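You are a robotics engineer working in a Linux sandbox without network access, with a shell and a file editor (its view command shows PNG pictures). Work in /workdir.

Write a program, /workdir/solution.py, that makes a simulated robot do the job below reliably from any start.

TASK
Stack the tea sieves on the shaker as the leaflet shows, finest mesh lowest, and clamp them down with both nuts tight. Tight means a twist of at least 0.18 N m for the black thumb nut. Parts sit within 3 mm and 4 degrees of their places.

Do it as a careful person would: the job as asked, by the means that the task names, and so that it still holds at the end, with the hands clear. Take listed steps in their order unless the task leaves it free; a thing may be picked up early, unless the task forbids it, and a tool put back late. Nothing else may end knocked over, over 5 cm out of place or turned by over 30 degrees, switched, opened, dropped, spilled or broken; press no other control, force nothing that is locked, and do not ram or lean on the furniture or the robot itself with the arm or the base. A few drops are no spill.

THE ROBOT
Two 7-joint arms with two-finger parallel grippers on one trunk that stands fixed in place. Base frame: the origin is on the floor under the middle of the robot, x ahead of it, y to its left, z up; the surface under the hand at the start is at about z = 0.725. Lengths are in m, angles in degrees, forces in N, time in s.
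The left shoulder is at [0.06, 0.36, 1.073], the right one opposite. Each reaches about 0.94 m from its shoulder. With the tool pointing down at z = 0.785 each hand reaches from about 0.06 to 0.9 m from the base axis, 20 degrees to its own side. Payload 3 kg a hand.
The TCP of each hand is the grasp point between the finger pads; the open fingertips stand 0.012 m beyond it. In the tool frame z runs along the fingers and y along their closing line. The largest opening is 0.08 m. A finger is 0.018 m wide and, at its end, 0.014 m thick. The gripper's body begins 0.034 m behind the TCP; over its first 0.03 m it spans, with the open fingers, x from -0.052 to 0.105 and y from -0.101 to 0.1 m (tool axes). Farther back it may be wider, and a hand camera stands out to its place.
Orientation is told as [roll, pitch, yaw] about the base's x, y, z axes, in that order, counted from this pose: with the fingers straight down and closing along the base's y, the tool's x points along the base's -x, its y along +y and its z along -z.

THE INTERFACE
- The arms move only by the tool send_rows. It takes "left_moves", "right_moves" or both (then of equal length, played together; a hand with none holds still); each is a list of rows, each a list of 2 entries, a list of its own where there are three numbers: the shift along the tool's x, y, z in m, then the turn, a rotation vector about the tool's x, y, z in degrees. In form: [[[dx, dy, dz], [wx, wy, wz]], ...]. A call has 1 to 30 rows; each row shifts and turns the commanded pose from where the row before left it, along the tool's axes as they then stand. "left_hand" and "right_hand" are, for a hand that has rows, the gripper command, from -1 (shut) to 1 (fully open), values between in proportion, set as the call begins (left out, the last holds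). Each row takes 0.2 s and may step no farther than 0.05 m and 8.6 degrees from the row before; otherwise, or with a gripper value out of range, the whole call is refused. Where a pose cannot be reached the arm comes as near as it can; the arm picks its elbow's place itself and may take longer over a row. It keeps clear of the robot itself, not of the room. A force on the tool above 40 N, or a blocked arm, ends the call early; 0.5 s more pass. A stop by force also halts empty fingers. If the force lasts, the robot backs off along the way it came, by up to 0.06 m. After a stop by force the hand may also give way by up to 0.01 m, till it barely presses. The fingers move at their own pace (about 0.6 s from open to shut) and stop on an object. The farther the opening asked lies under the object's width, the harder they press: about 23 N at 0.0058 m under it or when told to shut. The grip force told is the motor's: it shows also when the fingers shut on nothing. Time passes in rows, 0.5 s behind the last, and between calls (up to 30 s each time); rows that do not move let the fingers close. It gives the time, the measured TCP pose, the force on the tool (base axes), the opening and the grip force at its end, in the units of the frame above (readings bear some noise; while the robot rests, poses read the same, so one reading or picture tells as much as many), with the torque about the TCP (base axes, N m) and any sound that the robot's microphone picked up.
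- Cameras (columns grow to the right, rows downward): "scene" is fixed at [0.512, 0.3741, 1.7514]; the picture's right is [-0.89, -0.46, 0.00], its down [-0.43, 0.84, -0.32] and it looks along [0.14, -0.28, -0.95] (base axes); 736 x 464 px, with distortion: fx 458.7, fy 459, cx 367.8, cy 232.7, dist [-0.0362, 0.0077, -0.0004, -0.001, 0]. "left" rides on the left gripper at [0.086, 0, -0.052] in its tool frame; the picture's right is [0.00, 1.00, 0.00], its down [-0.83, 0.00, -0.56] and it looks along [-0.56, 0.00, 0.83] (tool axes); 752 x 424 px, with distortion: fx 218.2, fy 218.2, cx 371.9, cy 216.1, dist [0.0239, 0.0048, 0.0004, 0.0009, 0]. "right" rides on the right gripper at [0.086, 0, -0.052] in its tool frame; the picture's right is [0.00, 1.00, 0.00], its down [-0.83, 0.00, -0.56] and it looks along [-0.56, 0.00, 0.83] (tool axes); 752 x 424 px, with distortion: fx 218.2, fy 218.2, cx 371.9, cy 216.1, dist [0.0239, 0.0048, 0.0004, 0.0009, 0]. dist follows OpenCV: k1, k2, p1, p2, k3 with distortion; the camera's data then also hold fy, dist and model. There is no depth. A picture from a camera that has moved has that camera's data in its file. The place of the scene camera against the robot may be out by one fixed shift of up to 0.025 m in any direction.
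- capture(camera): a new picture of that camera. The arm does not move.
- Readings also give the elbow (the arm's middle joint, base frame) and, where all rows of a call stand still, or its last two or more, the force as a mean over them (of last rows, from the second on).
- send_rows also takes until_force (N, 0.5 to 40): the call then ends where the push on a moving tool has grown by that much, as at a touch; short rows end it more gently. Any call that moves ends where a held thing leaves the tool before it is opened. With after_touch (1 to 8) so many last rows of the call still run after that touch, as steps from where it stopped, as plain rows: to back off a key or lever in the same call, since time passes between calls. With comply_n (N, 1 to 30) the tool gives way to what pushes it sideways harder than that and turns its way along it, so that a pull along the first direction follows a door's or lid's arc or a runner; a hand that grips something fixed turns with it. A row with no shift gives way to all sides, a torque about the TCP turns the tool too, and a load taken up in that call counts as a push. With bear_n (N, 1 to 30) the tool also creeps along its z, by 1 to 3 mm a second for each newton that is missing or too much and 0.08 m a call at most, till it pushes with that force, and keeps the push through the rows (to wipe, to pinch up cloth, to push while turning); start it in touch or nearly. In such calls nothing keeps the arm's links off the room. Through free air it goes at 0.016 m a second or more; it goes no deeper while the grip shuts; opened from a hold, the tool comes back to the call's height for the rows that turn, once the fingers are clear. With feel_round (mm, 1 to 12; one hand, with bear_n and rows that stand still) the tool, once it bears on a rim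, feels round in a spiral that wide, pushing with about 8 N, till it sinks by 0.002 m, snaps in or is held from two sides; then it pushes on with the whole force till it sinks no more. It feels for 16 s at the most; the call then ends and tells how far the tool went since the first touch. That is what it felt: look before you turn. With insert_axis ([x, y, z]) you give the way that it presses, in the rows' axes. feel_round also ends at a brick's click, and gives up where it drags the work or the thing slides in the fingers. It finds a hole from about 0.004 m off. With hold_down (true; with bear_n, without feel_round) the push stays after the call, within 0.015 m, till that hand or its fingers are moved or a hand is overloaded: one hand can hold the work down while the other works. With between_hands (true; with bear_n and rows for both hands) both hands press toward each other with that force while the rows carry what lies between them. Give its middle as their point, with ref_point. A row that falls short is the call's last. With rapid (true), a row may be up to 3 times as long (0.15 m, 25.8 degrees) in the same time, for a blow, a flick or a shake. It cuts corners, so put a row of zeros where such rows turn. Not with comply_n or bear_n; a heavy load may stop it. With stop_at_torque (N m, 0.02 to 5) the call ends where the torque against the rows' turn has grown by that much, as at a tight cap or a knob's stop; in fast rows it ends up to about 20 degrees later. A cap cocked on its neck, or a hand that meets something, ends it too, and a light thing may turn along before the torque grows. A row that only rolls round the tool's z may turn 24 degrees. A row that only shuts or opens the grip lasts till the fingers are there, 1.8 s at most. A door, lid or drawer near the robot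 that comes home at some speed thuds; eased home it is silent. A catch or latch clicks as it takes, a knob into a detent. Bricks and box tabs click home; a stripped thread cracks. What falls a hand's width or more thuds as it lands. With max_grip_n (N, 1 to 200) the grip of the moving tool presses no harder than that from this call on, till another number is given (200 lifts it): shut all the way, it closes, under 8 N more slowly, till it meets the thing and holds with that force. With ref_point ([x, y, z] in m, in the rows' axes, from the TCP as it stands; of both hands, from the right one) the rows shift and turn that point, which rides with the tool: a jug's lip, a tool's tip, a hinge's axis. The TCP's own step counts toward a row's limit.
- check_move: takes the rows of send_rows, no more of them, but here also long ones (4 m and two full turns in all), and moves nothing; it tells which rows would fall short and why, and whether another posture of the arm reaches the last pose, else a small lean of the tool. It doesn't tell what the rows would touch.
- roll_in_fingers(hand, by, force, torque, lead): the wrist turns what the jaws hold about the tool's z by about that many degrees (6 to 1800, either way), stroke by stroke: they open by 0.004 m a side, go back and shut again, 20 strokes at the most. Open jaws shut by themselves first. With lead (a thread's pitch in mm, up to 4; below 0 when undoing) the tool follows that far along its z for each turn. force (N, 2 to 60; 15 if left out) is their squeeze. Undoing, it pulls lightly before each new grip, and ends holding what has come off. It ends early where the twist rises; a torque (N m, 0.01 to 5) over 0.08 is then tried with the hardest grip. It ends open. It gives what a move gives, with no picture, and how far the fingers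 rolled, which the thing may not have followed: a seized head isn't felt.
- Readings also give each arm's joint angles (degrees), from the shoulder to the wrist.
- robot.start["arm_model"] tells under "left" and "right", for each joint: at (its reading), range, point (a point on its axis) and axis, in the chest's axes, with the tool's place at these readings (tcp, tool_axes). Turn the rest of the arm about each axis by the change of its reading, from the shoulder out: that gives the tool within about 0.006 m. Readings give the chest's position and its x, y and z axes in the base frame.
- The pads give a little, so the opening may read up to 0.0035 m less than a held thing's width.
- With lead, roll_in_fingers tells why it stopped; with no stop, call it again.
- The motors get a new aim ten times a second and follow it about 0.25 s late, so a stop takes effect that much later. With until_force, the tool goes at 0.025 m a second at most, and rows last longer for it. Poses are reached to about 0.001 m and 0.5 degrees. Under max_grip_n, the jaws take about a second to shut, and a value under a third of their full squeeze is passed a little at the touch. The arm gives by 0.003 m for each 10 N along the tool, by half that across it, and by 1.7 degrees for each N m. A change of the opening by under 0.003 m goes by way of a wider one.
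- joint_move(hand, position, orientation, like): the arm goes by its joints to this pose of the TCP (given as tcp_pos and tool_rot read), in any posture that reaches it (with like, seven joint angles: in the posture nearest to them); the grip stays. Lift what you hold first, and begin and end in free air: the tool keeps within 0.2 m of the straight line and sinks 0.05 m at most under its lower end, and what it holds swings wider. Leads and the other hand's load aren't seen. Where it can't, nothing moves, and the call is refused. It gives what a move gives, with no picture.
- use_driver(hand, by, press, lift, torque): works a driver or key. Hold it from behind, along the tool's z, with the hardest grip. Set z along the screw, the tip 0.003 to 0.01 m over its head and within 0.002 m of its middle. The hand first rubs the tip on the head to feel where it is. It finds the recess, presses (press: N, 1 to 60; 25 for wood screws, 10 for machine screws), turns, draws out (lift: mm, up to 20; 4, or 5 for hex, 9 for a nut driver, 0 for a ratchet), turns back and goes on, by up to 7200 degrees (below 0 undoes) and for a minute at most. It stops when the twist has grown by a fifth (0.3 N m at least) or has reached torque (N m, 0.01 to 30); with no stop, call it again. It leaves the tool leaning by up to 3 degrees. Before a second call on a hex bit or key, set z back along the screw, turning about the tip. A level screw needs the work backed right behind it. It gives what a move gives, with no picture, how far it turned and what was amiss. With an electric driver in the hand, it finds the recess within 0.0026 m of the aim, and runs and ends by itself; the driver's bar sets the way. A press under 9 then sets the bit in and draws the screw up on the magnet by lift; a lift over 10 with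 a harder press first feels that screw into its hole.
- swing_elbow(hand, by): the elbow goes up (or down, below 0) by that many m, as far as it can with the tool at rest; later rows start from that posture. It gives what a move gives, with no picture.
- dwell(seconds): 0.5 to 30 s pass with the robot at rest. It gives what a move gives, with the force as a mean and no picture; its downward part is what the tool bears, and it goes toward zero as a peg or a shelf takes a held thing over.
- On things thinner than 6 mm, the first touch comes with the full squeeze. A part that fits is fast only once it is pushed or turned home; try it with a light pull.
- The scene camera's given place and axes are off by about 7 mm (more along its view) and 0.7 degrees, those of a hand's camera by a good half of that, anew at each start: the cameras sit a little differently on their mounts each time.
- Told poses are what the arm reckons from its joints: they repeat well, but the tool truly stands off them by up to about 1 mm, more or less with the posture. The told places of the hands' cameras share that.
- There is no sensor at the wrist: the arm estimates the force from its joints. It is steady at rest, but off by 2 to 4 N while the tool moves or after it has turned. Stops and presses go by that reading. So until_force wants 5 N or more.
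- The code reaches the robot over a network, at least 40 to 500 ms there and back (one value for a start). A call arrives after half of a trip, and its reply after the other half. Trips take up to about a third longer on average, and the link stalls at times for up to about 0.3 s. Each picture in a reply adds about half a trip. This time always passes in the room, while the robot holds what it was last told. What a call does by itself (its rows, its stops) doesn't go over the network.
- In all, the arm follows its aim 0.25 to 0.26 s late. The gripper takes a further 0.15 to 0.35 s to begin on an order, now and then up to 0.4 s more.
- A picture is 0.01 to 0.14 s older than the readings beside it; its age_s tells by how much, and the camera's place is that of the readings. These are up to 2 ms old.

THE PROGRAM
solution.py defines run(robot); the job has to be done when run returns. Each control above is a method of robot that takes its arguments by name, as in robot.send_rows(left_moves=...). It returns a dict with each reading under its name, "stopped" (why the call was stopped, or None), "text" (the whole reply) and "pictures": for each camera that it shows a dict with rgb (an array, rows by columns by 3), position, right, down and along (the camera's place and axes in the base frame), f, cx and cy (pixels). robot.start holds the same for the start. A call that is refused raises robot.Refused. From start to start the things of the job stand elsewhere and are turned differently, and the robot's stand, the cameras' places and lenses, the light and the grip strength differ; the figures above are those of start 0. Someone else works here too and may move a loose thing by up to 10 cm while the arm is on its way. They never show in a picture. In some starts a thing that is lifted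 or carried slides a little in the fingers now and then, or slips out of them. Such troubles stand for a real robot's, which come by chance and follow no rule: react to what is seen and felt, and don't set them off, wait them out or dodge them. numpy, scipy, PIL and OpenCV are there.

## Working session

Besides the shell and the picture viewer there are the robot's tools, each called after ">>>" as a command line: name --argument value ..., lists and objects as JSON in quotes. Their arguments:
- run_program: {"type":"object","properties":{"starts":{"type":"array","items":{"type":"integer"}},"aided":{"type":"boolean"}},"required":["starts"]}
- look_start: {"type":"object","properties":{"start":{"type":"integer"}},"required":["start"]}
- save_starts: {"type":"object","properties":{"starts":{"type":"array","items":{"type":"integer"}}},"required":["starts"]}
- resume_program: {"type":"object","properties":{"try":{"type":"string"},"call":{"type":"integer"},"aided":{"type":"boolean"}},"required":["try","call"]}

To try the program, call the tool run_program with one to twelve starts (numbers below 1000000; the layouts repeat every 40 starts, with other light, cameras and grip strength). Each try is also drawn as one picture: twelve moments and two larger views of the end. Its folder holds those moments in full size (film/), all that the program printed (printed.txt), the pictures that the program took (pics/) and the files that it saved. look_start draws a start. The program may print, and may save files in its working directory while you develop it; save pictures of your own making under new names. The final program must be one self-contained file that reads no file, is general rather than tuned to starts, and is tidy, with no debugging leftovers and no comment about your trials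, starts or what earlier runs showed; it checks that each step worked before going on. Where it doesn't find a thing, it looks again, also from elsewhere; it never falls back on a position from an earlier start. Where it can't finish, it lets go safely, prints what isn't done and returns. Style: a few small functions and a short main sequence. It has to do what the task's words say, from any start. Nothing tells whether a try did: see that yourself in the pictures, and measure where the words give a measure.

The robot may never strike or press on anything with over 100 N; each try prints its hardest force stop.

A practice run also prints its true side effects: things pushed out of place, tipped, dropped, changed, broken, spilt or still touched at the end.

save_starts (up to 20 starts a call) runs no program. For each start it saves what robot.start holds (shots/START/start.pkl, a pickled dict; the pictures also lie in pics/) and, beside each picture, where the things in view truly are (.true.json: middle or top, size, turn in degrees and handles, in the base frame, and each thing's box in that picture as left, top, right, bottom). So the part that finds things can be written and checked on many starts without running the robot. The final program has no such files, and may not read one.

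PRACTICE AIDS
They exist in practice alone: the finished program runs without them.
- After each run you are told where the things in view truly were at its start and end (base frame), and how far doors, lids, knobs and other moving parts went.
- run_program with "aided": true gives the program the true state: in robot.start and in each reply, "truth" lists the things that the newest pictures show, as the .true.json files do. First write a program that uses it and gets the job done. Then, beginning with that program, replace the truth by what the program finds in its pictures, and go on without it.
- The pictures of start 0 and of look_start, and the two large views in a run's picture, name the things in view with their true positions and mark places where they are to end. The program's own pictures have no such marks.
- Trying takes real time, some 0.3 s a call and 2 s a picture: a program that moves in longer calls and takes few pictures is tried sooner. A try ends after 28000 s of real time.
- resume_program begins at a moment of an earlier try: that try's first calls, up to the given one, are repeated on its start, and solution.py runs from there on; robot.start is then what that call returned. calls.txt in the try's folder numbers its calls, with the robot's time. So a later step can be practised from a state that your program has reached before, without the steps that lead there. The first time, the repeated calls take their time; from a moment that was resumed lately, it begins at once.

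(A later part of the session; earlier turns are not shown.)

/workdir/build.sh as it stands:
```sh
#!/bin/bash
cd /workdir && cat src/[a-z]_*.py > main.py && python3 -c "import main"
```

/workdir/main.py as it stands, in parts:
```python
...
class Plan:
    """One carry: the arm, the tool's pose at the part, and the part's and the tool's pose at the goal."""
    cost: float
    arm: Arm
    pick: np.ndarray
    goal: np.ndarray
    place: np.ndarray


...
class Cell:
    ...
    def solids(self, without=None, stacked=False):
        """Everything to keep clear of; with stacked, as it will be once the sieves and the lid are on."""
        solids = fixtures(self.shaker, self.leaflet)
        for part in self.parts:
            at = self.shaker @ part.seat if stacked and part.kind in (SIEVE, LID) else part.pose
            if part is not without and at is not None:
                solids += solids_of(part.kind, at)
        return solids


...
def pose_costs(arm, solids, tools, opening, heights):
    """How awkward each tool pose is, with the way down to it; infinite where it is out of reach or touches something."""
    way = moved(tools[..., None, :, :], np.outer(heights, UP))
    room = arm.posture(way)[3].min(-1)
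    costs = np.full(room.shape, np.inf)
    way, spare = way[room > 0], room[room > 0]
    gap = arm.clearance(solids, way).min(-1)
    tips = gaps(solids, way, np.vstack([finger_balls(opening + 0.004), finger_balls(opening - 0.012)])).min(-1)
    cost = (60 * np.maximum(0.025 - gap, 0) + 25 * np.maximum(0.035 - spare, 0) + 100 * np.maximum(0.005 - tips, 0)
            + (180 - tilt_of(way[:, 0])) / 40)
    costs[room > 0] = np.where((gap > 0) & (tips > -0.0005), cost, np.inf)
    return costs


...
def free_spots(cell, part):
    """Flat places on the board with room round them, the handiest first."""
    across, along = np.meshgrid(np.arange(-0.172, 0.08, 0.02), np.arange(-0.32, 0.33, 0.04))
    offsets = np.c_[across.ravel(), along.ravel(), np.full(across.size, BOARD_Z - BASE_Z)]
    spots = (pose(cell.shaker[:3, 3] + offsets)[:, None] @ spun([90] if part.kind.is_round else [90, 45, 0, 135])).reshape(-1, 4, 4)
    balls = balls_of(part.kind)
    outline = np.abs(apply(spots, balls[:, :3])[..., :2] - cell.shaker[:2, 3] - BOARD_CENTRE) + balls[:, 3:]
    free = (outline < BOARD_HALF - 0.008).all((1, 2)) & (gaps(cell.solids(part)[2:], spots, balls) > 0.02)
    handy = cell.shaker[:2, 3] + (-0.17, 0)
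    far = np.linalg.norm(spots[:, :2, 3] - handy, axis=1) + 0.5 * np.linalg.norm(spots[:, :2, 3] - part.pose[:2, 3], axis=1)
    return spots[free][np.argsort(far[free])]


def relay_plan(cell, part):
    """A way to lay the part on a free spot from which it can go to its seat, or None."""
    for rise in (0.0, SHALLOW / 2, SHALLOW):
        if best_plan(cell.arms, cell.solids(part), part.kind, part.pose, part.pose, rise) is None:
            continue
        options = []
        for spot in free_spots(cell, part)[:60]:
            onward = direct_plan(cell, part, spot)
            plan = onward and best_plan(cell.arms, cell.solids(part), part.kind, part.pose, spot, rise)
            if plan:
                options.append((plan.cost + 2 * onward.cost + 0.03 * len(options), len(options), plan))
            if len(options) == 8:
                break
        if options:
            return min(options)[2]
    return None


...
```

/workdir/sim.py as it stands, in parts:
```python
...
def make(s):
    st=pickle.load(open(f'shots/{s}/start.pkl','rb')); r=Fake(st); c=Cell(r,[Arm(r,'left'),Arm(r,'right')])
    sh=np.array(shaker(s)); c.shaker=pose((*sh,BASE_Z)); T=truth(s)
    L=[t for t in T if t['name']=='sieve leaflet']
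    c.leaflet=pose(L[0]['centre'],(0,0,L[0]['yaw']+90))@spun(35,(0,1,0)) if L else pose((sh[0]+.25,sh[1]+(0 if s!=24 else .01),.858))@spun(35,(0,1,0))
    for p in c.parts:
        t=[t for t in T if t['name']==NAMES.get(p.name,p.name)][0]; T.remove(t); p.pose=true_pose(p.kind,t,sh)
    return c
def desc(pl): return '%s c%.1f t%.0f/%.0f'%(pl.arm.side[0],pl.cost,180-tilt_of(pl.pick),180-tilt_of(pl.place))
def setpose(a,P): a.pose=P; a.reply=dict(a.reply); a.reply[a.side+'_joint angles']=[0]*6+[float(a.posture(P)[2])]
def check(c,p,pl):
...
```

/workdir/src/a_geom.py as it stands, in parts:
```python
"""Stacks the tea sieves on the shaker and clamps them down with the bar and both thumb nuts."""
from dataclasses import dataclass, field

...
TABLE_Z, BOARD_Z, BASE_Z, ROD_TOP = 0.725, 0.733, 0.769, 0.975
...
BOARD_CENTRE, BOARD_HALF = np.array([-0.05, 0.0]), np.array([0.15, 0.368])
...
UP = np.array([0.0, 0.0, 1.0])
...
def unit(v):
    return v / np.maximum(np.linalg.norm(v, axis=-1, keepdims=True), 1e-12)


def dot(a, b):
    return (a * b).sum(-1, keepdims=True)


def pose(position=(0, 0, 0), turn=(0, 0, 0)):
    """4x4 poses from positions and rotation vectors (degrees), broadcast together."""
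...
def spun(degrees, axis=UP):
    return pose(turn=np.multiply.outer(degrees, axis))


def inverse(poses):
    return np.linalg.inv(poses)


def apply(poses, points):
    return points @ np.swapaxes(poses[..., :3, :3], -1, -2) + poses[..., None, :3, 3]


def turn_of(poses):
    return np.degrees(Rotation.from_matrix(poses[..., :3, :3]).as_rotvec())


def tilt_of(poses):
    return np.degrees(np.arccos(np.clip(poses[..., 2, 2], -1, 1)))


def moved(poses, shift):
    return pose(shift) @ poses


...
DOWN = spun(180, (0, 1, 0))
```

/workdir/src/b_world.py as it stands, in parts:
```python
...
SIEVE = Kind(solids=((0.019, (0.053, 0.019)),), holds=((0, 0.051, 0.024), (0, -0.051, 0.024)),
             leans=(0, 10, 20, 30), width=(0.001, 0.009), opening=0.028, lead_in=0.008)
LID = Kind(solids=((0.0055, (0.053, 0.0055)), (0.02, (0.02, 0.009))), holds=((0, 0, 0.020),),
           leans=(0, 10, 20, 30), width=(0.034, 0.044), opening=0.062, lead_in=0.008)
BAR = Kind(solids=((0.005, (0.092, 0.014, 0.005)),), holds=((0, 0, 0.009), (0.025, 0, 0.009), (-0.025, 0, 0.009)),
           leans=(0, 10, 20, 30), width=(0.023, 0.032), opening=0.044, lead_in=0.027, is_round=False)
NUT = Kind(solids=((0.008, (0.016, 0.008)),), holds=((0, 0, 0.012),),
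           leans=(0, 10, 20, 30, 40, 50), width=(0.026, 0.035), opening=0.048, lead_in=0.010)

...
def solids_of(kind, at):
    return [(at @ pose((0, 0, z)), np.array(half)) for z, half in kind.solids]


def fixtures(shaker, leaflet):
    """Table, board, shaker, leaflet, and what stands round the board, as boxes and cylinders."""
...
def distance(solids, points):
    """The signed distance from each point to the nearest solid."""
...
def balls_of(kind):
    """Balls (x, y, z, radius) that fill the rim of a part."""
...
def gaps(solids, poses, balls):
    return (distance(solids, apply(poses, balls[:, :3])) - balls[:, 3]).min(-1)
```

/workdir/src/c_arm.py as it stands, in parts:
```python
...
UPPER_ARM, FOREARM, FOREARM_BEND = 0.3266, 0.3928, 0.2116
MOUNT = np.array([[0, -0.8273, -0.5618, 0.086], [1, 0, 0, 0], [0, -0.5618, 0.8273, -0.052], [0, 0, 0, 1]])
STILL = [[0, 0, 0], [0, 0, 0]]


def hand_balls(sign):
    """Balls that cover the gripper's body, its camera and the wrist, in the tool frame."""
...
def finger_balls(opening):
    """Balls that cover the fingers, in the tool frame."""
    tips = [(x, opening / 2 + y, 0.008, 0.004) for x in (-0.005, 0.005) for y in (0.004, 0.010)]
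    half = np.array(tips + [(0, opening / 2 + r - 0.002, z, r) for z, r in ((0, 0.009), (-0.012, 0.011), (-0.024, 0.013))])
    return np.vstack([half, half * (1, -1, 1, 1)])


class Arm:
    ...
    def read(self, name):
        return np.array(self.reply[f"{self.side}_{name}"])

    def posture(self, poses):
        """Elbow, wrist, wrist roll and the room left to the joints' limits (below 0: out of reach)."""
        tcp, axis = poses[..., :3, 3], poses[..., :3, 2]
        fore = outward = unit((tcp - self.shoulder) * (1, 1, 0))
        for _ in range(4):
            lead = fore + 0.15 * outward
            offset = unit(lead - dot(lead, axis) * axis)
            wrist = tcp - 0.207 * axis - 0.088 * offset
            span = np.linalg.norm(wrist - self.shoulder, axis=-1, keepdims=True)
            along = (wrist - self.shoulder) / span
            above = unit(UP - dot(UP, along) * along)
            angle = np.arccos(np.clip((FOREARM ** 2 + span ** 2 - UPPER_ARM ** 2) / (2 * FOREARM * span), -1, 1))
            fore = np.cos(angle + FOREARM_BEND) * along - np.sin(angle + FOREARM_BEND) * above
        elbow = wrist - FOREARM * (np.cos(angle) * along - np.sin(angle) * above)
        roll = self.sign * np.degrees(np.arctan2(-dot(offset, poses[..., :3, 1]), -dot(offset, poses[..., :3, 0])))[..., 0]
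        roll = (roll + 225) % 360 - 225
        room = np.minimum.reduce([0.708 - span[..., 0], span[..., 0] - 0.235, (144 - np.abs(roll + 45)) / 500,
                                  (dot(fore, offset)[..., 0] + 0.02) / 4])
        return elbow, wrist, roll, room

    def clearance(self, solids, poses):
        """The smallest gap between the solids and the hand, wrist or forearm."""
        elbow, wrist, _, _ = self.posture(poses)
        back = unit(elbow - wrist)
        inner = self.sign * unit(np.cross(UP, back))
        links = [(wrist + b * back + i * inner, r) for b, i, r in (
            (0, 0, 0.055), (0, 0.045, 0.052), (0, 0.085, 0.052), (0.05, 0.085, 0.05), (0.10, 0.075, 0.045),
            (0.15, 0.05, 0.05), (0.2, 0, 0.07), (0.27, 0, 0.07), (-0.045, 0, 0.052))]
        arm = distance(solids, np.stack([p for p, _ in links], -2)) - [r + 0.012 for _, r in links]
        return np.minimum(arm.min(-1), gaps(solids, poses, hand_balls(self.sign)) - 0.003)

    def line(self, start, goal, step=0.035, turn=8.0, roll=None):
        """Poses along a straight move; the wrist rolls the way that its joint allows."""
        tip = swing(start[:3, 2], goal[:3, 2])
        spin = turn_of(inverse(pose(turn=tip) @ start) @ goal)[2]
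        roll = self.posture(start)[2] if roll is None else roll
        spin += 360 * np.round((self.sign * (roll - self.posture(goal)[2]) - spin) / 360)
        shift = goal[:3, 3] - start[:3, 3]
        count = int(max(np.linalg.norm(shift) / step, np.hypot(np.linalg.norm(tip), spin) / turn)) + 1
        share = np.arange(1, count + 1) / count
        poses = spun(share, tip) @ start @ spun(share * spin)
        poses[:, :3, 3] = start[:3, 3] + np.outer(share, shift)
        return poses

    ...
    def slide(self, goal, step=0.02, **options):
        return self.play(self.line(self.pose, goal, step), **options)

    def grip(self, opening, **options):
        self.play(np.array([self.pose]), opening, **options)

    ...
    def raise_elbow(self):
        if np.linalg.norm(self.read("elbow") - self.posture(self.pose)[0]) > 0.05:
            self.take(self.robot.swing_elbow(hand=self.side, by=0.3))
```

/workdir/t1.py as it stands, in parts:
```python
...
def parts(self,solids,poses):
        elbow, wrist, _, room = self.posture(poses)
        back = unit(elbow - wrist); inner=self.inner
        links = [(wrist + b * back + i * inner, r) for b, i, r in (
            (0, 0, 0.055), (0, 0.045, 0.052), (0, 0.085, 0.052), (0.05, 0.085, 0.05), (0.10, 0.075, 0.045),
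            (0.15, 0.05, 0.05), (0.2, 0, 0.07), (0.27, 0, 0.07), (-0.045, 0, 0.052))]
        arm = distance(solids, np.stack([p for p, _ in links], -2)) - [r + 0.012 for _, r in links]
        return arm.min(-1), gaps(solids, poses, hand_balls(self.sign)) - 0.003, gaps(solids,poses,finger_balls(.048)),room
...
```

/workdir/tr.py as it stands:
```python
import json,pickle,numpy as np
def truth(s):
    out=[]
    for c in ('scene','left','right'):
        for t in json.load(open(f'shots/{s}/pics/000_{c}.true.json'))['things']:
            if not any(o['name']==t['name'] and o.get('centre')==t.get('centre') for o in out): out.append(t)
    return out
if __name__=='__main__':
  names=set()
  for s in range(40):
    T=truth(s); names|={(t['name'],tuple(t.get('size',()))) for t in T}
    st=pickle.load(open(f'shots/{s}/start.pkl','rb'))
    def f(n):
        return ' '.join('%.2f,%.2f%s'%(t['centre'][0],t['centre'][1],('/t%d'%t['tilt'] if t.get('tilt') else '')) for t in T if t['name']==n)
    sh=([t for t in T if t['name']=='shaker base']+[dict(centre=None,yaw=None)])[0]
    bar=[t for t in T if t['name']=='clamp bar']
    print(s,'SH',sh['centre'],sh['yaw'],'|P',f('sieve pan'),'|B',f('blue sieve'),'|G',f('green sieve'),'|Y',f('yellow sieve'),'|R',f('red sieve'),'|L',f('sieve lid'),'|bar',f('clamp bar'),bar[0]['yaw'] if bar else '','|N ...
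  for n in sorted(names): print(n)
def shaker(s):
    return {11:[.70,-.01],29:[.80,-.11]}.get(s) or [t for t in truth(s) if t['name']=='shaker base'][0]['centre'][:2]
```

>>> resume_program --try "runs/014_start6" --call 208 --aided true

```text
start 6: the program ran to its end; ended at 415 s after 28 calls; force stops 0; side effects: sieve nut1 is still touched; picture: runs/018_start6/film.png
truly, at the start (base frame, m): sieve pan middle [0.475, -0.27, 0.752], turned -90.0 degrees; blue sieve middle [0.62, -0.27, 0.752], turned -90.0 degrees; green sieve middle [0.64, 0.361, 0.752], turned -63.0 degrees; yellow sieve middle [0.444, 0.383, 0.752], turned -122.0 degrees; red sieve middle [0.62, -0.14, 0.752], turned -90.0 degrees; sieve lid middle [0.475, -0.135, 0.747], turned -90.0 degrees; clamp bar middle [0.379, -0.159, 0.73], turned -88.0 degrees; black thumb nut middle [0.461, 0.215, 0.741], turned -123.0 degrees; black thumb nut middle [0.672, 0.212, 0.741], turned -167.0 degrees; shaker base middle [0.6, 0.04, 0.854], turned -90.0 degrees; sieve set board middle [0.55, 0.04, 0.729], turned -90.0 degrees; folded teal t-shirt middle [0.574, -0.519, 0.754], turned -89.0 degrees; folded teal t-shirt middle [0.591, -0.514, 0.734], turned -91.0 degrees; sieve leaflet middle [0.877, 0.108, 0.858], turned -98.0 degrees
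truly, at the end (base frame, m): sieve pan middle [0.599, 0.039, 0.788], turned -90.0 degrees; blue sieve middle [0.599, 0.04, 0.818], turned -90.0 degrees; green sieve middle [0.599, 0.039, 0.848], turned -64.0 degrees; yellow sieve middle [0.599, 0.04, 0.878], turned -124.0 degrees; red sieve middle [0.599, 0.04, 0.908], turned -91.0 degrees; sieve lid middle [0.599, 0.04, 0.933], turned -90.0 degrees; clamp bar middle [0.599, 0.041, 0.953], turned -90.0 degrees; black thumb nut middle [0.599, -0.036, 0.99], turned 153.0 degrees; shaker base middle [0.599, 0.04, 0.854], turned -90.0 degrees; sieve set board middle [0.55, 0.04, 0.729], turned -90.0 degrees; sieve leaflet middle [0.877, 0.108, 0.858], turned -98.0 degrees; folded teal t-shirt middle [0.574, -0.519, 0.754], turned -89.0 degrees; folded teal t-shirt middle [0.591, -0.514, 0.734], turned -91.0 degrees
3, -0.0005]']
[([0.599, -0.036, 0.973], 0), ([0.599, 0.04, 0.854], 0)]
up t 393.3 real 133 None [ 0.6001 -0.0372  0.9928] [  -0.4  -20.4 -137. ] 0.03 [ 0.2  0.4 -0.5] []
hover -0.002 -0.002 t 394.8 real 136 None [ 0.5986 -0.0376  0.9957] [   0.3  -20.2 -135. ] 0.03 [-0.1  0.7  1. ] []
[([0.598, -0.038, 0.989], 1), ([0.599, 0.04, 0.854], 0)]
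touch t 396.4 real 140 stopped in row 5 (left hand): the force on the tool changed by as much as was asked; the commanded pose now lies on the row's line, as far along as the tool got [ 0.5979 -0.0387  0.9893] [   0.2  -20.2 -135. ] 0.03 [-0.6  0.7  0.5] ["stopped in row 5 (left hand): the force on the tool changed by as much as was asked; the commanded pose now lies on the row's line, as far along as the tool got"]
felt t 402.2 real 160 stopped in row 3 (left hand): it sank and bears again, or is held from two sides; the commanded pose is now the measured one [ 0.5998 -0.0358  0.98  ] [   0.1  -20.1 -134.9] 0.03 [ 1.  -0.6  0.3] ['the left tool went since the first touch: [0.0016, 0.0028, -0.0093]', 'stopped in row 3 (left hand): it sank and bears again, or is held from two sides; the commanded pose is now the measured one']
[([0.599, -0.036, 0.973], 0), ([0.599, 0.04, 0.854], 0)]
up t 403.7 real 166 None [ 0.5998 -0.0355  0.996 ] [   0.1  -20.1 -134.9] 0.03 [ 1.5 -1.5 -0.4] []
hover 0.0035 0 t 405.2 real 169 None [ 0.6032 -0.036   0.9959] [   0.1  -20.1 -134.9] 0.03 [-0.4 -1.1 -0.3] []
[([0.603, -0.037, 0.989], 0), ([0.599, 0.04, 0.854], 0)]
touch t 406.7 real 174 stopped in row 4 (left hand): the force on the tool changed by as much as was asked; the commanded pose now lies on the row's line, as far along as the tool got [ 0.6042 -0.0362  0.9891] [  -0.1  -19.8 -135.2] 0.03 [-0.1  1.6 -0.2] ["stopped in row 4 (left hand): the force on the tool changed by as much as was asked; the commanded pose now lies on the row's line, as far along as the tool got"]
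felt t 413.9 real 204 stopped in row 3 (left hand): it sank and bears again, or is held from two sides; the commanded pose is now the measured one [ 0.5997 -0.0358  0.9799] [   0.   -20.  -135.2] 0.03 [-0.3 -0.5  0.6] ['the left tool went since the first touch: [-0.0045, 0.0005, -0.0093]', 'stopped in row 3 (left hand): it sank and bears again, or is held from two sides; the commanded pose is now the measured one']
[([0.599, -0.036, 0.973], 0), ([0.599, 0.04, 0.854], 0)]
up t 415.3 real 210 None [ 0.5997 -0.0355  0.9961] [   0.   -20.  -135.2] 0.03 [ 1.   1.9 -1.5] []
```

```bash
cd /workdir && cat runs/018_start6/printed.txt | cut -c1-500
```

```text
hover 0.0013 0 t 361.8 real 3 None [ 0.6015 -0.0351  0.9965] [  -0.2  -19.9 -135. ] 0.0306 [-1.8  1.1  1.1] []
[([0.601, -0.035, 0.989], 1), ([0.6, 0.04, 0.854], 0)]
touch t 363.3 real 10 stopped in row 4 (left hand): the force on the tool changed by as much as was asked; the commanded pose now lies on the row's line, as far along as the tool got [ 0.6022 -0.0366  0.9897] [  -0.2  -19.9 -135. ] 0.0306 [-0.2 -2.1  1.4] ["stopped in row 4 (left hand): the force on the tool changed by as much as was asked; the commanded pose now lies on the row's line, as far along as the tool got"]
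felt t 369.2 real 36 stopped in row 3 (left hand): it sank and bears again, or is held from two sides; the commanded pose is now the measured one [ 0.6004 -0.0355  0.9802] [  -0.2  -19.9 -135.1] 0.03 [-1.2  0.   1.6] ['the left tool went since the first touch: [0.0001, 0.0001, -0.0002]', 'stopped in row 3 (left hand): it sank and bears again, or is held from two sides; the commanded pose is now the measured one']
[([0.6, -0.036, 0.973], 0), ([0.6, 0.04, 0.854], 0)]
up t 370.6 real 41 None [ 0.6013 -0.0358  0.9959] [  -0.2  -19.9 -135. ] 0.03 [-0.5 -0.8  0.4] []
hover 0 0.002 t 372.1 real 43 None [ 0.5997 -0.0341  0.9958] [   0.3  -20.1 -135.2] 0.03 [ 0.1 -1.5  0.1] []
[([0.599, -0.035, 0.989], 0), ([0.6, 0.04, 0.854], 0)]
touch t 373.6 real 48 stopped in row 4 (left hand): the force on the tool changed by as much as was asked; the commanded pose now lies on the row's line, as far along as the tool got [ 0.5999 -0.0341  0.9893] [   0.3  -20.1 -135.2] 0.03 [0.8 0.  1.2] ["stopped in row 4 (left hand): the force on the tool changed by as much as was asked; the commanded pose now lies on the row's line, as far along as the tool got"]
felt t 391.8 real 126 None [ 0.5997 -0.0359  0.9797] [  -0.4  -20.4 -136.6] 0.03 [-4.7  4.5  7.4] ['the left tool went since the first touch: [-0.0006, -0.0003, -0.0005]']
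[([0.599, -0.036, 0.973], 0), ([0.599, 0.04, 0.854], 0)]
up t 393.3 real 133 None [ 0.6001 -0.0372  0.9928] [  -0.4  -20.4 -137. ] 0.03 [ 0.2  0.4 -0.5] []
hover -0.002 -0.002 t 394.8 real 136 None [ 0.5986 -0.0376  0.9957] [   0.3  -20.2 -135. ] 0.03 [-0.1  0.7  1. ] []
[([0.598, -0.038, 0.989], 1), ([0.599, 0.04, 0.854], 0)]
touch t 396.4 real 140 stopped in row 5 (left hand): the force on the tool changed by as much as was asked; the commanded pose now lies on the row's line, as far along as the tool got [ 0.5979 -0.0387  0.9893] [   0.2  -20.2 -135. ] 0.03 [-0.6  0.7  0.5] ["stopped in row 5 (left hand): the force on the tool changed by as much as was asked; the commanded pose now lies on the row's line, as far along as the tool got"]
felt t 402.2 real 160 stopped in row 3 (left hand): it sank and bears again, or is held from two sides; the commanded pose is now the measured one [ 0.5998 -0.0358  0.98  ] [   0.1  -20.1 -134.9] 0.03 [ 1.  -0.6  0.3] ['the left tool went since the first touch: [0.0016, 0.0028, -0.0093]', 'stopped in row 3 (left hand): it sank and bears again, or is held from two sides; the commanded pose is now the measured one']
[([0.599, -0.036, 0.973], 0), ([0.599, 0.04, 0.854], 0)]
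up t 403.7 real 166 None [ 0.5998 -0.0355  0.996 ] [   0.1  -20.1 -134.9] 0.03 [ 1.5 -1.5 -0.4] []
hover 0.0035 0 t 405.2 real 169 None [ 0.6032 -0.036   0.9959] [   0.1  -20.1 -134.9] 0.03 [-0.4 -1.1 -0.3] []
[([0.603, -0.037, 0.989], 0), ([0.599, 0.04, 0.854], 0)]
touch t 406.7 real 174 stopped in row 4 (left hand): the force on the tool changed by as much as was asked; the commanded pose now lies on the row's line, as far along as the tool got [ 0.6042 -0.0362  0.9891] [  -0.1  -19.8 -135.2] 0.03 [-0.1  1.6 -0.2] ["stopped in row 4 (left hand): the force on the tool changed by as much as was asked; the commanded pose now lies on the row's line, as far along as the tool got"]
felt t 413.9 real 204 stopped in row 3 (left hand): it sank and bears again, or is held from two sides; the commanded pose is now the measured one [ 0.5997 -0.0358  0.9799] [   0.   -20.  -135.2] 0.03 [-0.3 -0.5  0.6] ['the left tool went since the first touch: [-0.0045, 0.0005, -0.0093]', 'stopped in row 3 (left hand): it sank and bears again, or is held from two sides; the commanded pose is now the measured one']
[([0.599, -0.036, 0.973], 0), ([0.599, 0.04, 0.854], 0)]
up t 415.3 real 210 None [ 0.5997 -0.0355  0.9961] [   0.   -20.  -135.2] 0.03 [ 1.   1.9 -1.5] []
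```

```bash
cd /workdir && python3 - <<'E'
import re
s=open('src/c_arm.py').read()
old=s[s.index("        elbow = wrist - FOREARM"):s.index("    def line(")]
new='''        roll = self.sign * np.degrees(np.arctan2(-dot(offset, poses[..., :3, 1]), -dot(offset, poses[..., :3, 0])))[..., 0]
        roll = (roll + 225) % 360 - 225
        room = np.minimum.reduce([0.708 - span[..., 0], span[..., 0] - 0.235, (144 - np.abs(roll + 45)) / 500,
                                  (dot(fore, offset)[..., 0] + 0.02) / 4])
        elbow = wrist - FOREARM * (np.cos(angle) * along - np.sin(angle) * above)
        return Posture(elbow, wrist, fore, self.sign * np.cross(axis, offset), roll, room)

    def clearance(self, solids, poses):
        """The smallest gap between the solids and the hand, wrist or forearm."""
        arm = self.posture(poses)
        links = arm.wrist[..., None, :] + FOREARM_BALLS[:, :2] @ np.stack([-arm.fore, arm.inward], -2)
        return np.minimum((distance(solids, links) - FOREARM_BALLS[:, 2]).min(-1) - 0.012,
                          gaps(solids, poses, hand_balls(self.sign)) - 0.003)

'''
s=s.replace(old,new)
s=s.replace('''STILL = [[0, 0, 0], [0, 0, 0]]
''','''FOREARM_BALLS = np.array([(0, 0, 0.052), (0, 0.04, 0.054), (0, 0.078, 0.054), (0.05, 0.092, 0.036), (0.09, 0.088, 0.035),
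                          (0.13, 0.08, 0.036), (0.17, 0.05, 0.048), (0.22, 0, 0.06), (0.28, 0, 0.06)])
Posture = namedtuple("Posture", "elbow wrist fore inward roll room")
''')
s=s.replace('"""Elbow, wrist, wrist roll and the room left to the joints\' limits (below 0: out of reach)."""','"""Where the links lie at these tool poses, the wrist\'s roll, and the room to the joints\' limits (below 0: out of reach)."""')
s=s.replace("self.posture(start)[2]","self.posture(start).roll").replace("self.posture(goal)[2]","self.posture(goal).roll").replace("self.posture(self.pose)[0]","self.posture(self.pose).elbow")
s=s.replace('''    def grip(self''','''    def settle(self, goal):
        """Goes to the goal, and once more if friction left the tool off it."""
        self.slide(goal)
        if np.linalg.norm(goal[:3, 3] - self.pose[:3, 3]) > 0.0007:
            self.slide(goal)

    def is_at(self, goal):
        return np.linalg.norm(goal[:3, 3] - self.pose[:3, 3]) < 0.006 and np.linalg.norm(turn_of(inverse(goal) @ self.pose)) < 3

    def grip(self''')
open('src/c_arm.py','w').write(s)
s=open('src/a_geom.py').read()
s=s.replace("from dataclasses import","from collections import namedtuple\nfrom dataclasses import")
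open('src/a_geom.py','w').write(s)
s=open('src/b_world.py').read()
s=s.replace("opening=0.028","opening=0.024").replace("opening=0.062","opening=0.056").replace("opening=0.044","opening=0.038").replace("opening=0.048","opening=0.043")
s=s.replace("leans=(0, 10, 20, 30, 40, 50)","leans=(0, 10, 15, 20, 25, 30, 35, 40, 45)")
open('src/b_world.py','w').write(s)
E
cat > src/d_plan.py <<'E'


# ---------------------------------------------------------------- planning

APPROACH = 0.035
HOVER = 0.025
SAFE_GAP = 0.012
EASES = [(rise, roll) for rise in (0, 0.003, 0.0065) for roll in (0, -10, 10)]


@dataclass
class Plan:
    """One carry: the arm, the tool's pose at the part, and the part's and the tool's pose at the goal."""
    cost: float
    arm: Arm
    pick: np.ndarray
    goal: np.ndarray
    place: np.ndarray


@dataclass
class Cell:
    """What is known of the workplace; balked holds the tool poses that were tried and not reached."""
    robot: object
    arms: list
    parts: list = field(default_factory=kit)
    shaker: np.ndarray = None
    leaflet: np.ndarray = None
    balked: list = field(default_factory=list)

    def solids(self, without=None, stacked=False):
        """Everything to keep clear of; with stacked, as it will be once the sieves and the lid are on."""
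        solids = fixtures(self.shaker, self.leaflet)
        for part in self.parts:
            at = self.shaker @ part.seat if stacked and part.kind in (SIEVE, LID) else part.pose
            if part is not without and at is not None:
                solids += solids_of(part.kind, at)
        return solids

    def other(self, arm):
        return self.arms[1 - self.arms.index(arm)]


def holds_of(kind, rise=0.0, roll=0.0):
    """Tool poses in the part's frame: a row for each hold and lean, a column for each turn of the part."""
    holds = []
    for point in kind.holds:
        for lean in sorted({*kind.leans, *(-a for a in kind.leans)}):
            raised = np.add(point, UP * (rise + 0.003 * abs(np.sin(np.radians(lean)))))
            holds.append(pose(raised, (roll, 0, 0)) @ spun(lean, (0, 1, 0)) @ DOWN @ pose((0, 0, -0.005)))
    return spun(np.arange(0, 360, 10 if kind.is_round else 180)) @ np.array(holds)[:, None]


def backed_off(tools, by):
    """The tool drawn back, as nearly upward as the fingers allow."""
    closing = tools[..., :3, 1]
    return moved(tools, unit(UP - dot(UP, closing) * closing) * by)


def pose_costs(cell, arm, solids, tools, opening, approach):
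    """How awkward each tool pose is, with the way down to it; infinite where it is out of reach or touches something."""
    way = np.stack([tools, backed_off(tools, approach)], -3)
    room = arm.posture(way).room.min(-1)
    costs = np.full(room.shape, np.inf)
    way, spare = way[room > 0], room[room > 0]
    gap = arm.clearance(solids, way).min(-1)
    tips = gaps(solids, way, finger_balls(opening)).min(-1)
    cost = (60 * np.maximum(0.025 - gap, 0) + 25 * np.maximum(0.035 - spare, 0) + 150 * np.maximum(0.005 - tips, 0)
            + (180 - tilt_of(way[:, 0])) / 40)
    for balked in cell.balked:
        cost += 3 * (np.abs(way[:, 0] - balked) * (1, 1, 1, 10) < 0.3).all((1, 2))
    costs[room > 0] = np.where((gap > -0.005) & (tips > -0.0005), cost + 400 * np.maximum(-gap, 0), np.inf)
    return costs


def plans_for(cell, solids, kind, start, goal, rise=0.0, roll=0.0):
    """Ways to carry a part from start to goal in one hand, the least awkward first."""
    at_start, at_goal, plans = start @ holds_of(kind, rise, roll), goal @ holds_of(kind, rise), []
    for arm in cell.arms:
        picks = pose_costs(cell, arm, solids, at_start, kind.opening, APPROACH)
        for row in np.flatnonzero(np.isfinite(picks).any(1)):
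            places = pose_costs(cell, arm, solids, at_goal[row], kind.opening, kind.lead_in + HOVER)
            first, last = arm.posture(at_start[row]).roll[:, None], arm.posture(at_goal[row]).roll
            total = picks[row][:, None] + places + np.abs(first - last) / 1500 + (np.abs(first + 45) + np.abs(last + 45)) / 2000
            i, j = np.unravel_index(total.argmin(), total.shape)
            off_centre = abs((inverse(start) @ at_start[row, 0])[0, 3]) * (not kind.is_round)
            cost = total[i, j] + 20 * off_centre + 100 * rise + abs(roll) / 20 - 0.2 * arm.sign * (start[1, 3] + goal[1, 3])
            if np.isfinite(cost):
                plans.append(Plan(cost, arm, at_start[row, i], goal, at_goal[row, j]))
    return sorted(plans, key=lambda plan: plan.cost)


def first_routed(cell, part, plans):
    """The first plan for which there is also a way to the part and on to the goal."""
    for plan in plans[:12]:
        arm, lifted = plan.arm, backed_off(plan.pick, APPROACH)
        hover = moved(plan.place, UP * (part.kind.lead_in + HOVER))
        load = np.vstack([finger_balls(part.kind.width[1]), load_balls(part.kind, inverse(plan.place) @ plan.goal)])
        if (route(cell, arm, cell.solids(part), parked(arm), lifted, finger_balls(part.kind.opening))
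                and route(cell, arm, cell.solids(part), lifted, hover, load)):
            return plan
    return None


def plans_to_seat(cell, part, start):
    return plans_for(cell, cell.solids(part, stacked=part.kind in (BAR, NUT)), part.kind, start, cell.shaker @ part.seat)


def free_spots(cell, part):
    """Flat places on the board with room round them, the handiest first."""
    across, along = np.meshgrid(np.arange(-0.174, 0.08, 0.02), np.arange(-0.32, 0.33, 0.04))
    offsets = np.c_[across.ravel(), along.ravel(), np.full(across.size, BOARD_Z - BASE_Z)]
    turns = spun([90] if part.kind.is_round else [90, 45, 0, 135])
    spots = (pose(cell.shaker[:3, 3] + offsets)[:, None] @ turns).reshape(-1, 4, 4)
    balls = balls_of(part.kind)
    outline = np.abs(apply(spots, balls[:, :3])[..., :2] - cell.shaker[:2, 3] - BOARD_CENTRE) + balls[:, 3:]
    spots = spots[(outline < BOARD_HALF - 0.008).all((1, 2)) & (gaps(cell.solids(part)[2:], spots, balls) > 0.015)]
    from_front = np.linalg.norm(spots[:, :2, 3] - cell.shaker[:2, 3] - (-0.17, 0), axis=1)
    return spots[np.argsort(from_front + 0.5 * np.linalg.norm(spots[:, :2, 3] - part.pose[:2, 3], axis=1))]


def relay_plan(cell, part):
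    """A way to lay the part on a free spot from which it can go to its seat, or None."""
    solids, spots = cell.solids(part), []
    for spot in free_spots(cell, part)[:80]:
        spots += [(onward.cost + 0.03 * len(spots), spot) for onward in plans_to_seat(cell, part, spot)[:1]]
        if len(spots) == 10:
            break
    spots = [spot for _, spot in sorted(spots, key=lambda entry: entry[0])]
    eases = [(plan.cost, ease) for ease in EASES for plan in plans_for(cell, solids, part.kind, part.pose, part.pose, *ease)[:1]]
    for _, ease in sorted(eases) + [(0, ease) for ease in EASES]:
        for spot in spots[:4]:
            plan = first_routed(cell, part, plans_for(cell, solids, part.kind, part.pose, spot, *ease))
            if plan:
                return plan
    return None


def parked(arm):
    return pose((0.34, 0.45 * arm.sign, 1.22), (0, 0, -45 * arm.sign)) @ DOWN


def load_balls(kind, in_hand):
    balls = balls_of(kind)
    return np.c_[apply(in_hand, balls[:, :3]), balls[:, 3]]


def route(cell, arm, solids, start, goal, balls, roll=None):
    """Stops for a way from start to goal that keeps the arm and the balls in its hand clear, as low as may be; or None."""
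    def gap(poses):
        return np.minimum(arm.clearance(solids, poses), gaps(solids, poses, balls))

    def is_free(a, b, margin):
        key = a.tobytes(), b.tobytes()
        if key not in known:
            way = arm.line(a, b, 0.012, 4, roll if a is start else None)
            known[key] = arm.posture(way).room.min() > least_room and gap(way).min() > margin
        return known[key]

    ends, known = np.array([start, goal]), {}
    margins, least_room = np.minimum(gap(ends), SAFE_GAP) - 0.005, min(arm.posture(ends).room.min(), 0) - 0.004
    vias = [None] + [cell.shaker[:2, 3] + (-0.17, y) for y in (0, 0.15 * arm.sign)] + [arm.shoulder[:2] + (0.42, 0)]
    exits = [[(by, moved(end, by * way)) for way in (UP, -end[:3, 2])[:1 + (end[2, 2] > -0.98)]
              for by in np.arange(0.04, 1.16 - end[2, 3], 0.04)] for end in (start, goal)]
    options = [(up + down + 0.1 * (via is not None), first, via, last)
               for up, first in [(0, start)] + exits[0] for down, last in [(0, goal)] + exits[1] for via in vias]
    for _, first, via, last in sorted(options, key=lambda option: option[0]):
        middle = [first] + ([] if via is None else [moved(last, np.r_[via - last[:2, 3], 0])]) + [last]
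        if ((first is start or is_free(start, first, margins[0])) and (last is goal or is_free(last, goal, margins[1]))
                and all(is_free(a, b, SAFE_GAP) for a, b in zip(middle, middle[1:]))):
            return middle[first is start:] + [goal] * (last is not goal)
    return None


def viewpoint(cell, arm, target, reach, yaw):
    """A free tool pose from which the camera sees the target from this far, turned about as asked; or None."""
    yaws = np.arange(-180, 180, 15)
    tools = spun(yaws)[:, None] @ spun(np.arange(-40, 41, 10), (0, 1, 0)) @ DOWN
    sight = tools[..., :3, :3] @ (-0.47, 0, 0.883)
    tools[..., :3, 3] = target - sight * reach - tools[..., :3, :3] @ MOUNT[:3, 3]
    solids = cell.solids()
    costs = pose_costs(cell, arm, solids, tools, 0.08, 0.01) + np.abs((yaws[:, None] - yaw + 180) % 360 - 180) / 60
    costs += 3 * (distance(solids, target - sight[..., None, :] * np.arange(0.05, reach, 0.01)[:, None]).min(-1) < 0.01)
    costs[np.minimum(arm.clearance(solids, tools), gaps(solids, tools, finger_balls(0.08))) < 0.02] = np.inf
    return tools.reshape(-1, 4, 4)[costs.argmin()] if np.isfinite(costs.min()) else None


def stroke_plan(cell, nut):
    """The arm and the tool poses, 10 degrees apart, of the best stroke for turning a nut down its rod."""
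    holds = cell.shaker @ nut.seat @ holds_of(NUT)[:, ::-1]
    best = (-np.inf, None, None)
    for arm in cell.arms:
        costs = pose_costs(cell, arm, cell.solids(nut), moved(holds, -0.007 * UP), NUT.opening, APPROACH)
        for row, cost in zip(holds, costs):
            order = np.argsort(-arm.sign * arm.posture(row).roll)
            for run in np.split(order, np.flatnonzero(cost[order] > 2.2)):
                run = run[cost[run] <= 2.2]
                if len(run) > 4 and np.log(len(run)) - cost[run].mean() > best[0]:
                    best = (np.log(len(run)) - cost[run].mean(), arm, inverse(cell.shaker @ nut.seat) @ row[run])
    return best[1:]
E
./build.sh; python3 - <<'E'
s=open('/workdir/sim.py').read()
i=s.index('def setpose')
s=s[:i]+'''def direct(c,p): return first_routed(c,p,plans_to_seat(c,p,p.pose))
if __name__=='__main__':
  for s in [int(a) for a in sys.argv[1:]] or range(40):
    c=make(s); t0=time.time(); out=[]
    if s==26: c.leaflet[0,3]=c.shaker[0,3]+.277
    for p in c.parts[:5:-1]:
        if tilt_of(p.pose)>4 or not plans_to_seat(c,p,p.pose):
            pl=relay_plan(c,p); out.append('%s RELAY '%p.name[:3]+(desc(pl)+str((pl.goal[:2,3]-c.shaker[:2,3]).round(2)) if pl else 'FAIL'))
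            if pl: p.pose=pl.goal
    for p in c.parts:
        pl=direct(c,p)
        if not pl:
            pl=relay_plan(c,p); out.append('%s RELAY '%p.name+(desc(pl) if pl else 'FAIL'))
            if pl: p.pose=pl.goal; pl=direct(c,p)
        if not pl or pl.cost>1.5: out.append(p.name[:3]+' '+(desc(pl) if pl else 'FAIL'))
        p.pose=c.shaker@p.seat
    for p in c.parts[7:]:
        a,H=stroke_plan(c,p); out.append('%s %d t%.0f'%(a.side[0],10*len(H)-10,180-tilt_of(H[0])))
    print(s,shaker(s),'%.0fs'%(time.time()-t0),' | '.join(out),flush=True)
'''
open('/workdir/sim.py','w').write(s)
E
python3 sim.py
```

```text
0 [0.8, 0.04] 5s rig RELAY l c0.7 t2/10[-0.15  0.12] | pan r c1.9 t10/10 | blu r c1.7 t0/0 | cla l c3.8 t20/20 | l 280 t0 | r 130 t20
1 [0.6, -0.06] 6s lef RELAY l c1.9 t17/10[-0.15 -0.  ] | cla RELAY l c0.7 t14/0[-0.17  0.16] | l 280 t0 | r 280 t0
2 [0.75, 0.04] 2s lef l c2.1 t15/15 | l 270 t0 | r 280 t0
3 [0.65, 0.09] 6s lef RELAY l c0.7 t31/0[-0.13  0.16] | cla RELAY l c1.6 t0/0[-0.05  0.2 ] | l 280 t0 | r 280 t0
4 [0.75, -0.06] 3s cla RELAY l c2.2 t10/0[-0.17 -0.  ] | gre l c1.9 t9/10 | cla r c1.7 t0/0 | rig r c1.7 t10/10 | l 280 t0 | r 280 t0
5 [0.6, 0.24] 5s rig RELAY l c3.0 t15/25[-0.13 -0.04] | cla l c1.7 t10/10 | l 280 t0 | l 270 t0
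6 [0.6, 0.04] 3s cla RELAY l c2.1 t10/0[-0.17 -0.  ] | cla l c1.6 t0/0 | rig l c1.6 t25/25 | l 280 t0 | l 280 t0
7 [0.7, -0.06] 2s l 280 t0 | r 270 t0
8 [0.75, -0.06] 4s lef RELAY r c0.7 t0/10[-0.15 -0.  ] | rig l c2.2 t20/20 | l 280 t0 | r 280 t0
9 [0.75, 0.09] 1s l 280 t0 | l 280 t0
10 [0.7, -0.06] 4s lef RELAY r c0.6 t1/10[-0.17 -0.  ] | l 280 t0 | r 270 t0
11 [0.7, -0.01] 5s lef RELAY l c0.9 t1/10[-0.17  0.16] | l 280 t0 | r 280 t0
12 [0.5, -0.06] 5s lef RELAY l c0.9 t9/0[-0.17 -0.04] | cla r c1.8 t0/0 | l 280 t0 | r 280 t0
13 [0.7, -0.01] 2s cla r c4.4 t20/20 | l 280 t0 | r 280 t0
14 [0.8, -0.06] 5s rig RELAY l c0.9 t9/0[-0.17 -0.  ] | cla RELAY l c1.3 t0/0[-0.17  0.16] | gre l c2.0 t8/10 | cla r c3.4 t10/10 | l 130 t25 | r 280 t0
15 [0.75, -0.11] 2s gre l c2.3 t10/10 | rig r c2.6 t15/15 | r 280 t0 | r 280 t0
16 [0.7, 0.04] 3s cla RELAY l c1.8 t0/0[-0.17 -0.  ] | cla l c1.6 t0/0 | l 270 t0 | r 280 t0
17 [0.5, -0.06] 6s rig RELAY l c1.3 t24/15[-0.17  0.12] | cla RELAY l c1.7 t0/0[-0.11  0.16] | l 280 t0 | r 280 t0
18 [0.7, 0.04] 2s cla l c1.9 t0/0 | l 270 t0 | r 280 t0
19 [0.65, -0.01] 3s cla RELAY l c2.5 t0/0[-0.03  0.24] | l 280 t0 | r 280 t0
20 [0.8, -0.06] 1s gre l c2.0 t3/10 | cla r c3.4 t10/10 | l 130 t25 | r 280 t0
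21 [0.65, -0.01] 3s cla RELAY l c1.7 t18/0[-0.11  0.12] | l 280 t0 | r 280 t0
22 [0.65, -0.01] 6s lef RELAY l c0.4 t8/0[-0.17 -0.  ] | cla RELAY r c2.4 t10/0[-0.11  0.16] | l 280 t0 | r 280 t0
23 [0.75, -0.11] 3s cla RELAY r c2.1 t0/0[-0.17 -0.  ] | cla r c1.5 t0/0 | r 280 t0 | r 280 t0
24 [0.75, 0.04] 1s lef l c3.7 t40/40 | l 270 t0 | r 280 t0
25 [0.55, -0.01] 4s rig RELAY l c2.0 t20/10[-0.13  0.04] | r 280 t0 | l 280 t0
26 [0.65, 0.19] 5s rig RELAY l c4.4 t19/10[-0.17  0.12] | cla RELAY l c1.6 t0/0[-0.11  0.16] | l 270 t0 | l 280 t0
27 [0.7, -0.11] 9s rig RELAY r c0.6 t9/0[-0.17  0.12] | lef RELAY r c1.1 t38/0[-0.17 -0.12] | cla RELAY r c1.6 t0/0[-0.11  0.16] | r 280 t0 | r 280 t0
28 [0.55, 0.19] 9s rig RELAY l c2.8 t19/20[-0.15 -0.  ] | lef RELAY r c1.0 t10/0[-0.15 -0.08] | cla RELAY l c3.2 t15/10[-0.07  0.24] | l 270 t0 | l 280 t0
29 [0.8, -0.11] 2s gre l c3.6 t26/30 | yel l c3.0 t20/20 | cla r c4.7 t20/20 | lef l c3.7 t30/30 | rig r c2.4 t10/10 | r 120 t20 | r 280 t0
30 [0.55, 0.19] 6s rig RELAY l c1.9 t20/10[-0.09 -0.16] | cla RELAY r c2.2 t0/0[-0.17 -0.  ] | cla r c1.6 t0/0 | l 270 t0 | l 280 t0
31 [0.75, -0.01] 4s lef RELAY r c1.0 t10/0[-0.17  0.16] | cla l c2.6 t0/0 | l 280 t0 | r 280 t0
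32 [0.55, -0.01] 6s rig RELAY l c0.7 t9/0[-0.13  0.08] | cla RELAY r c1.2 t17/0[-0.17  0.2 ] | r 280 t0 | l 280 t0
33 [0.75, -0.11] 2s cla r c1.8 t0/0 | lef l c1.5 t20/20 | r 280 t0 | r 280 t0
34 [0.75, 0.04] 3s cla RELAY l c1.3 t15/10[-0.11  0.24] | l 270 t0 | r 280 t0
35 [0.65, -0.06] 4s cla RELAY l c1.6 t0/0[-0.15  0.16] | r 280 t0 | r 270 t0
36 [0.8, 0.04] 4s cla RELAY l c1.8 t0/0[-0.09  0.16] | pan r c1.9 t10/10 | blu r c1.7 t0/0 | cla l c4.1 t20/20 | l 280 t0 | r 130 t20
37 [0.8, -0.01] 2s cla r c4.7 t20/20 | rig l c2.2 t35/35 | l 140 t15 | r 160 t15
38 [0.55, -0.01] 2s r 280 t0 | l 280 t0
39 [0.75, -0.01] 2s cla l c2.4 t0/0 | l 280 t0 | r 280 t0
```

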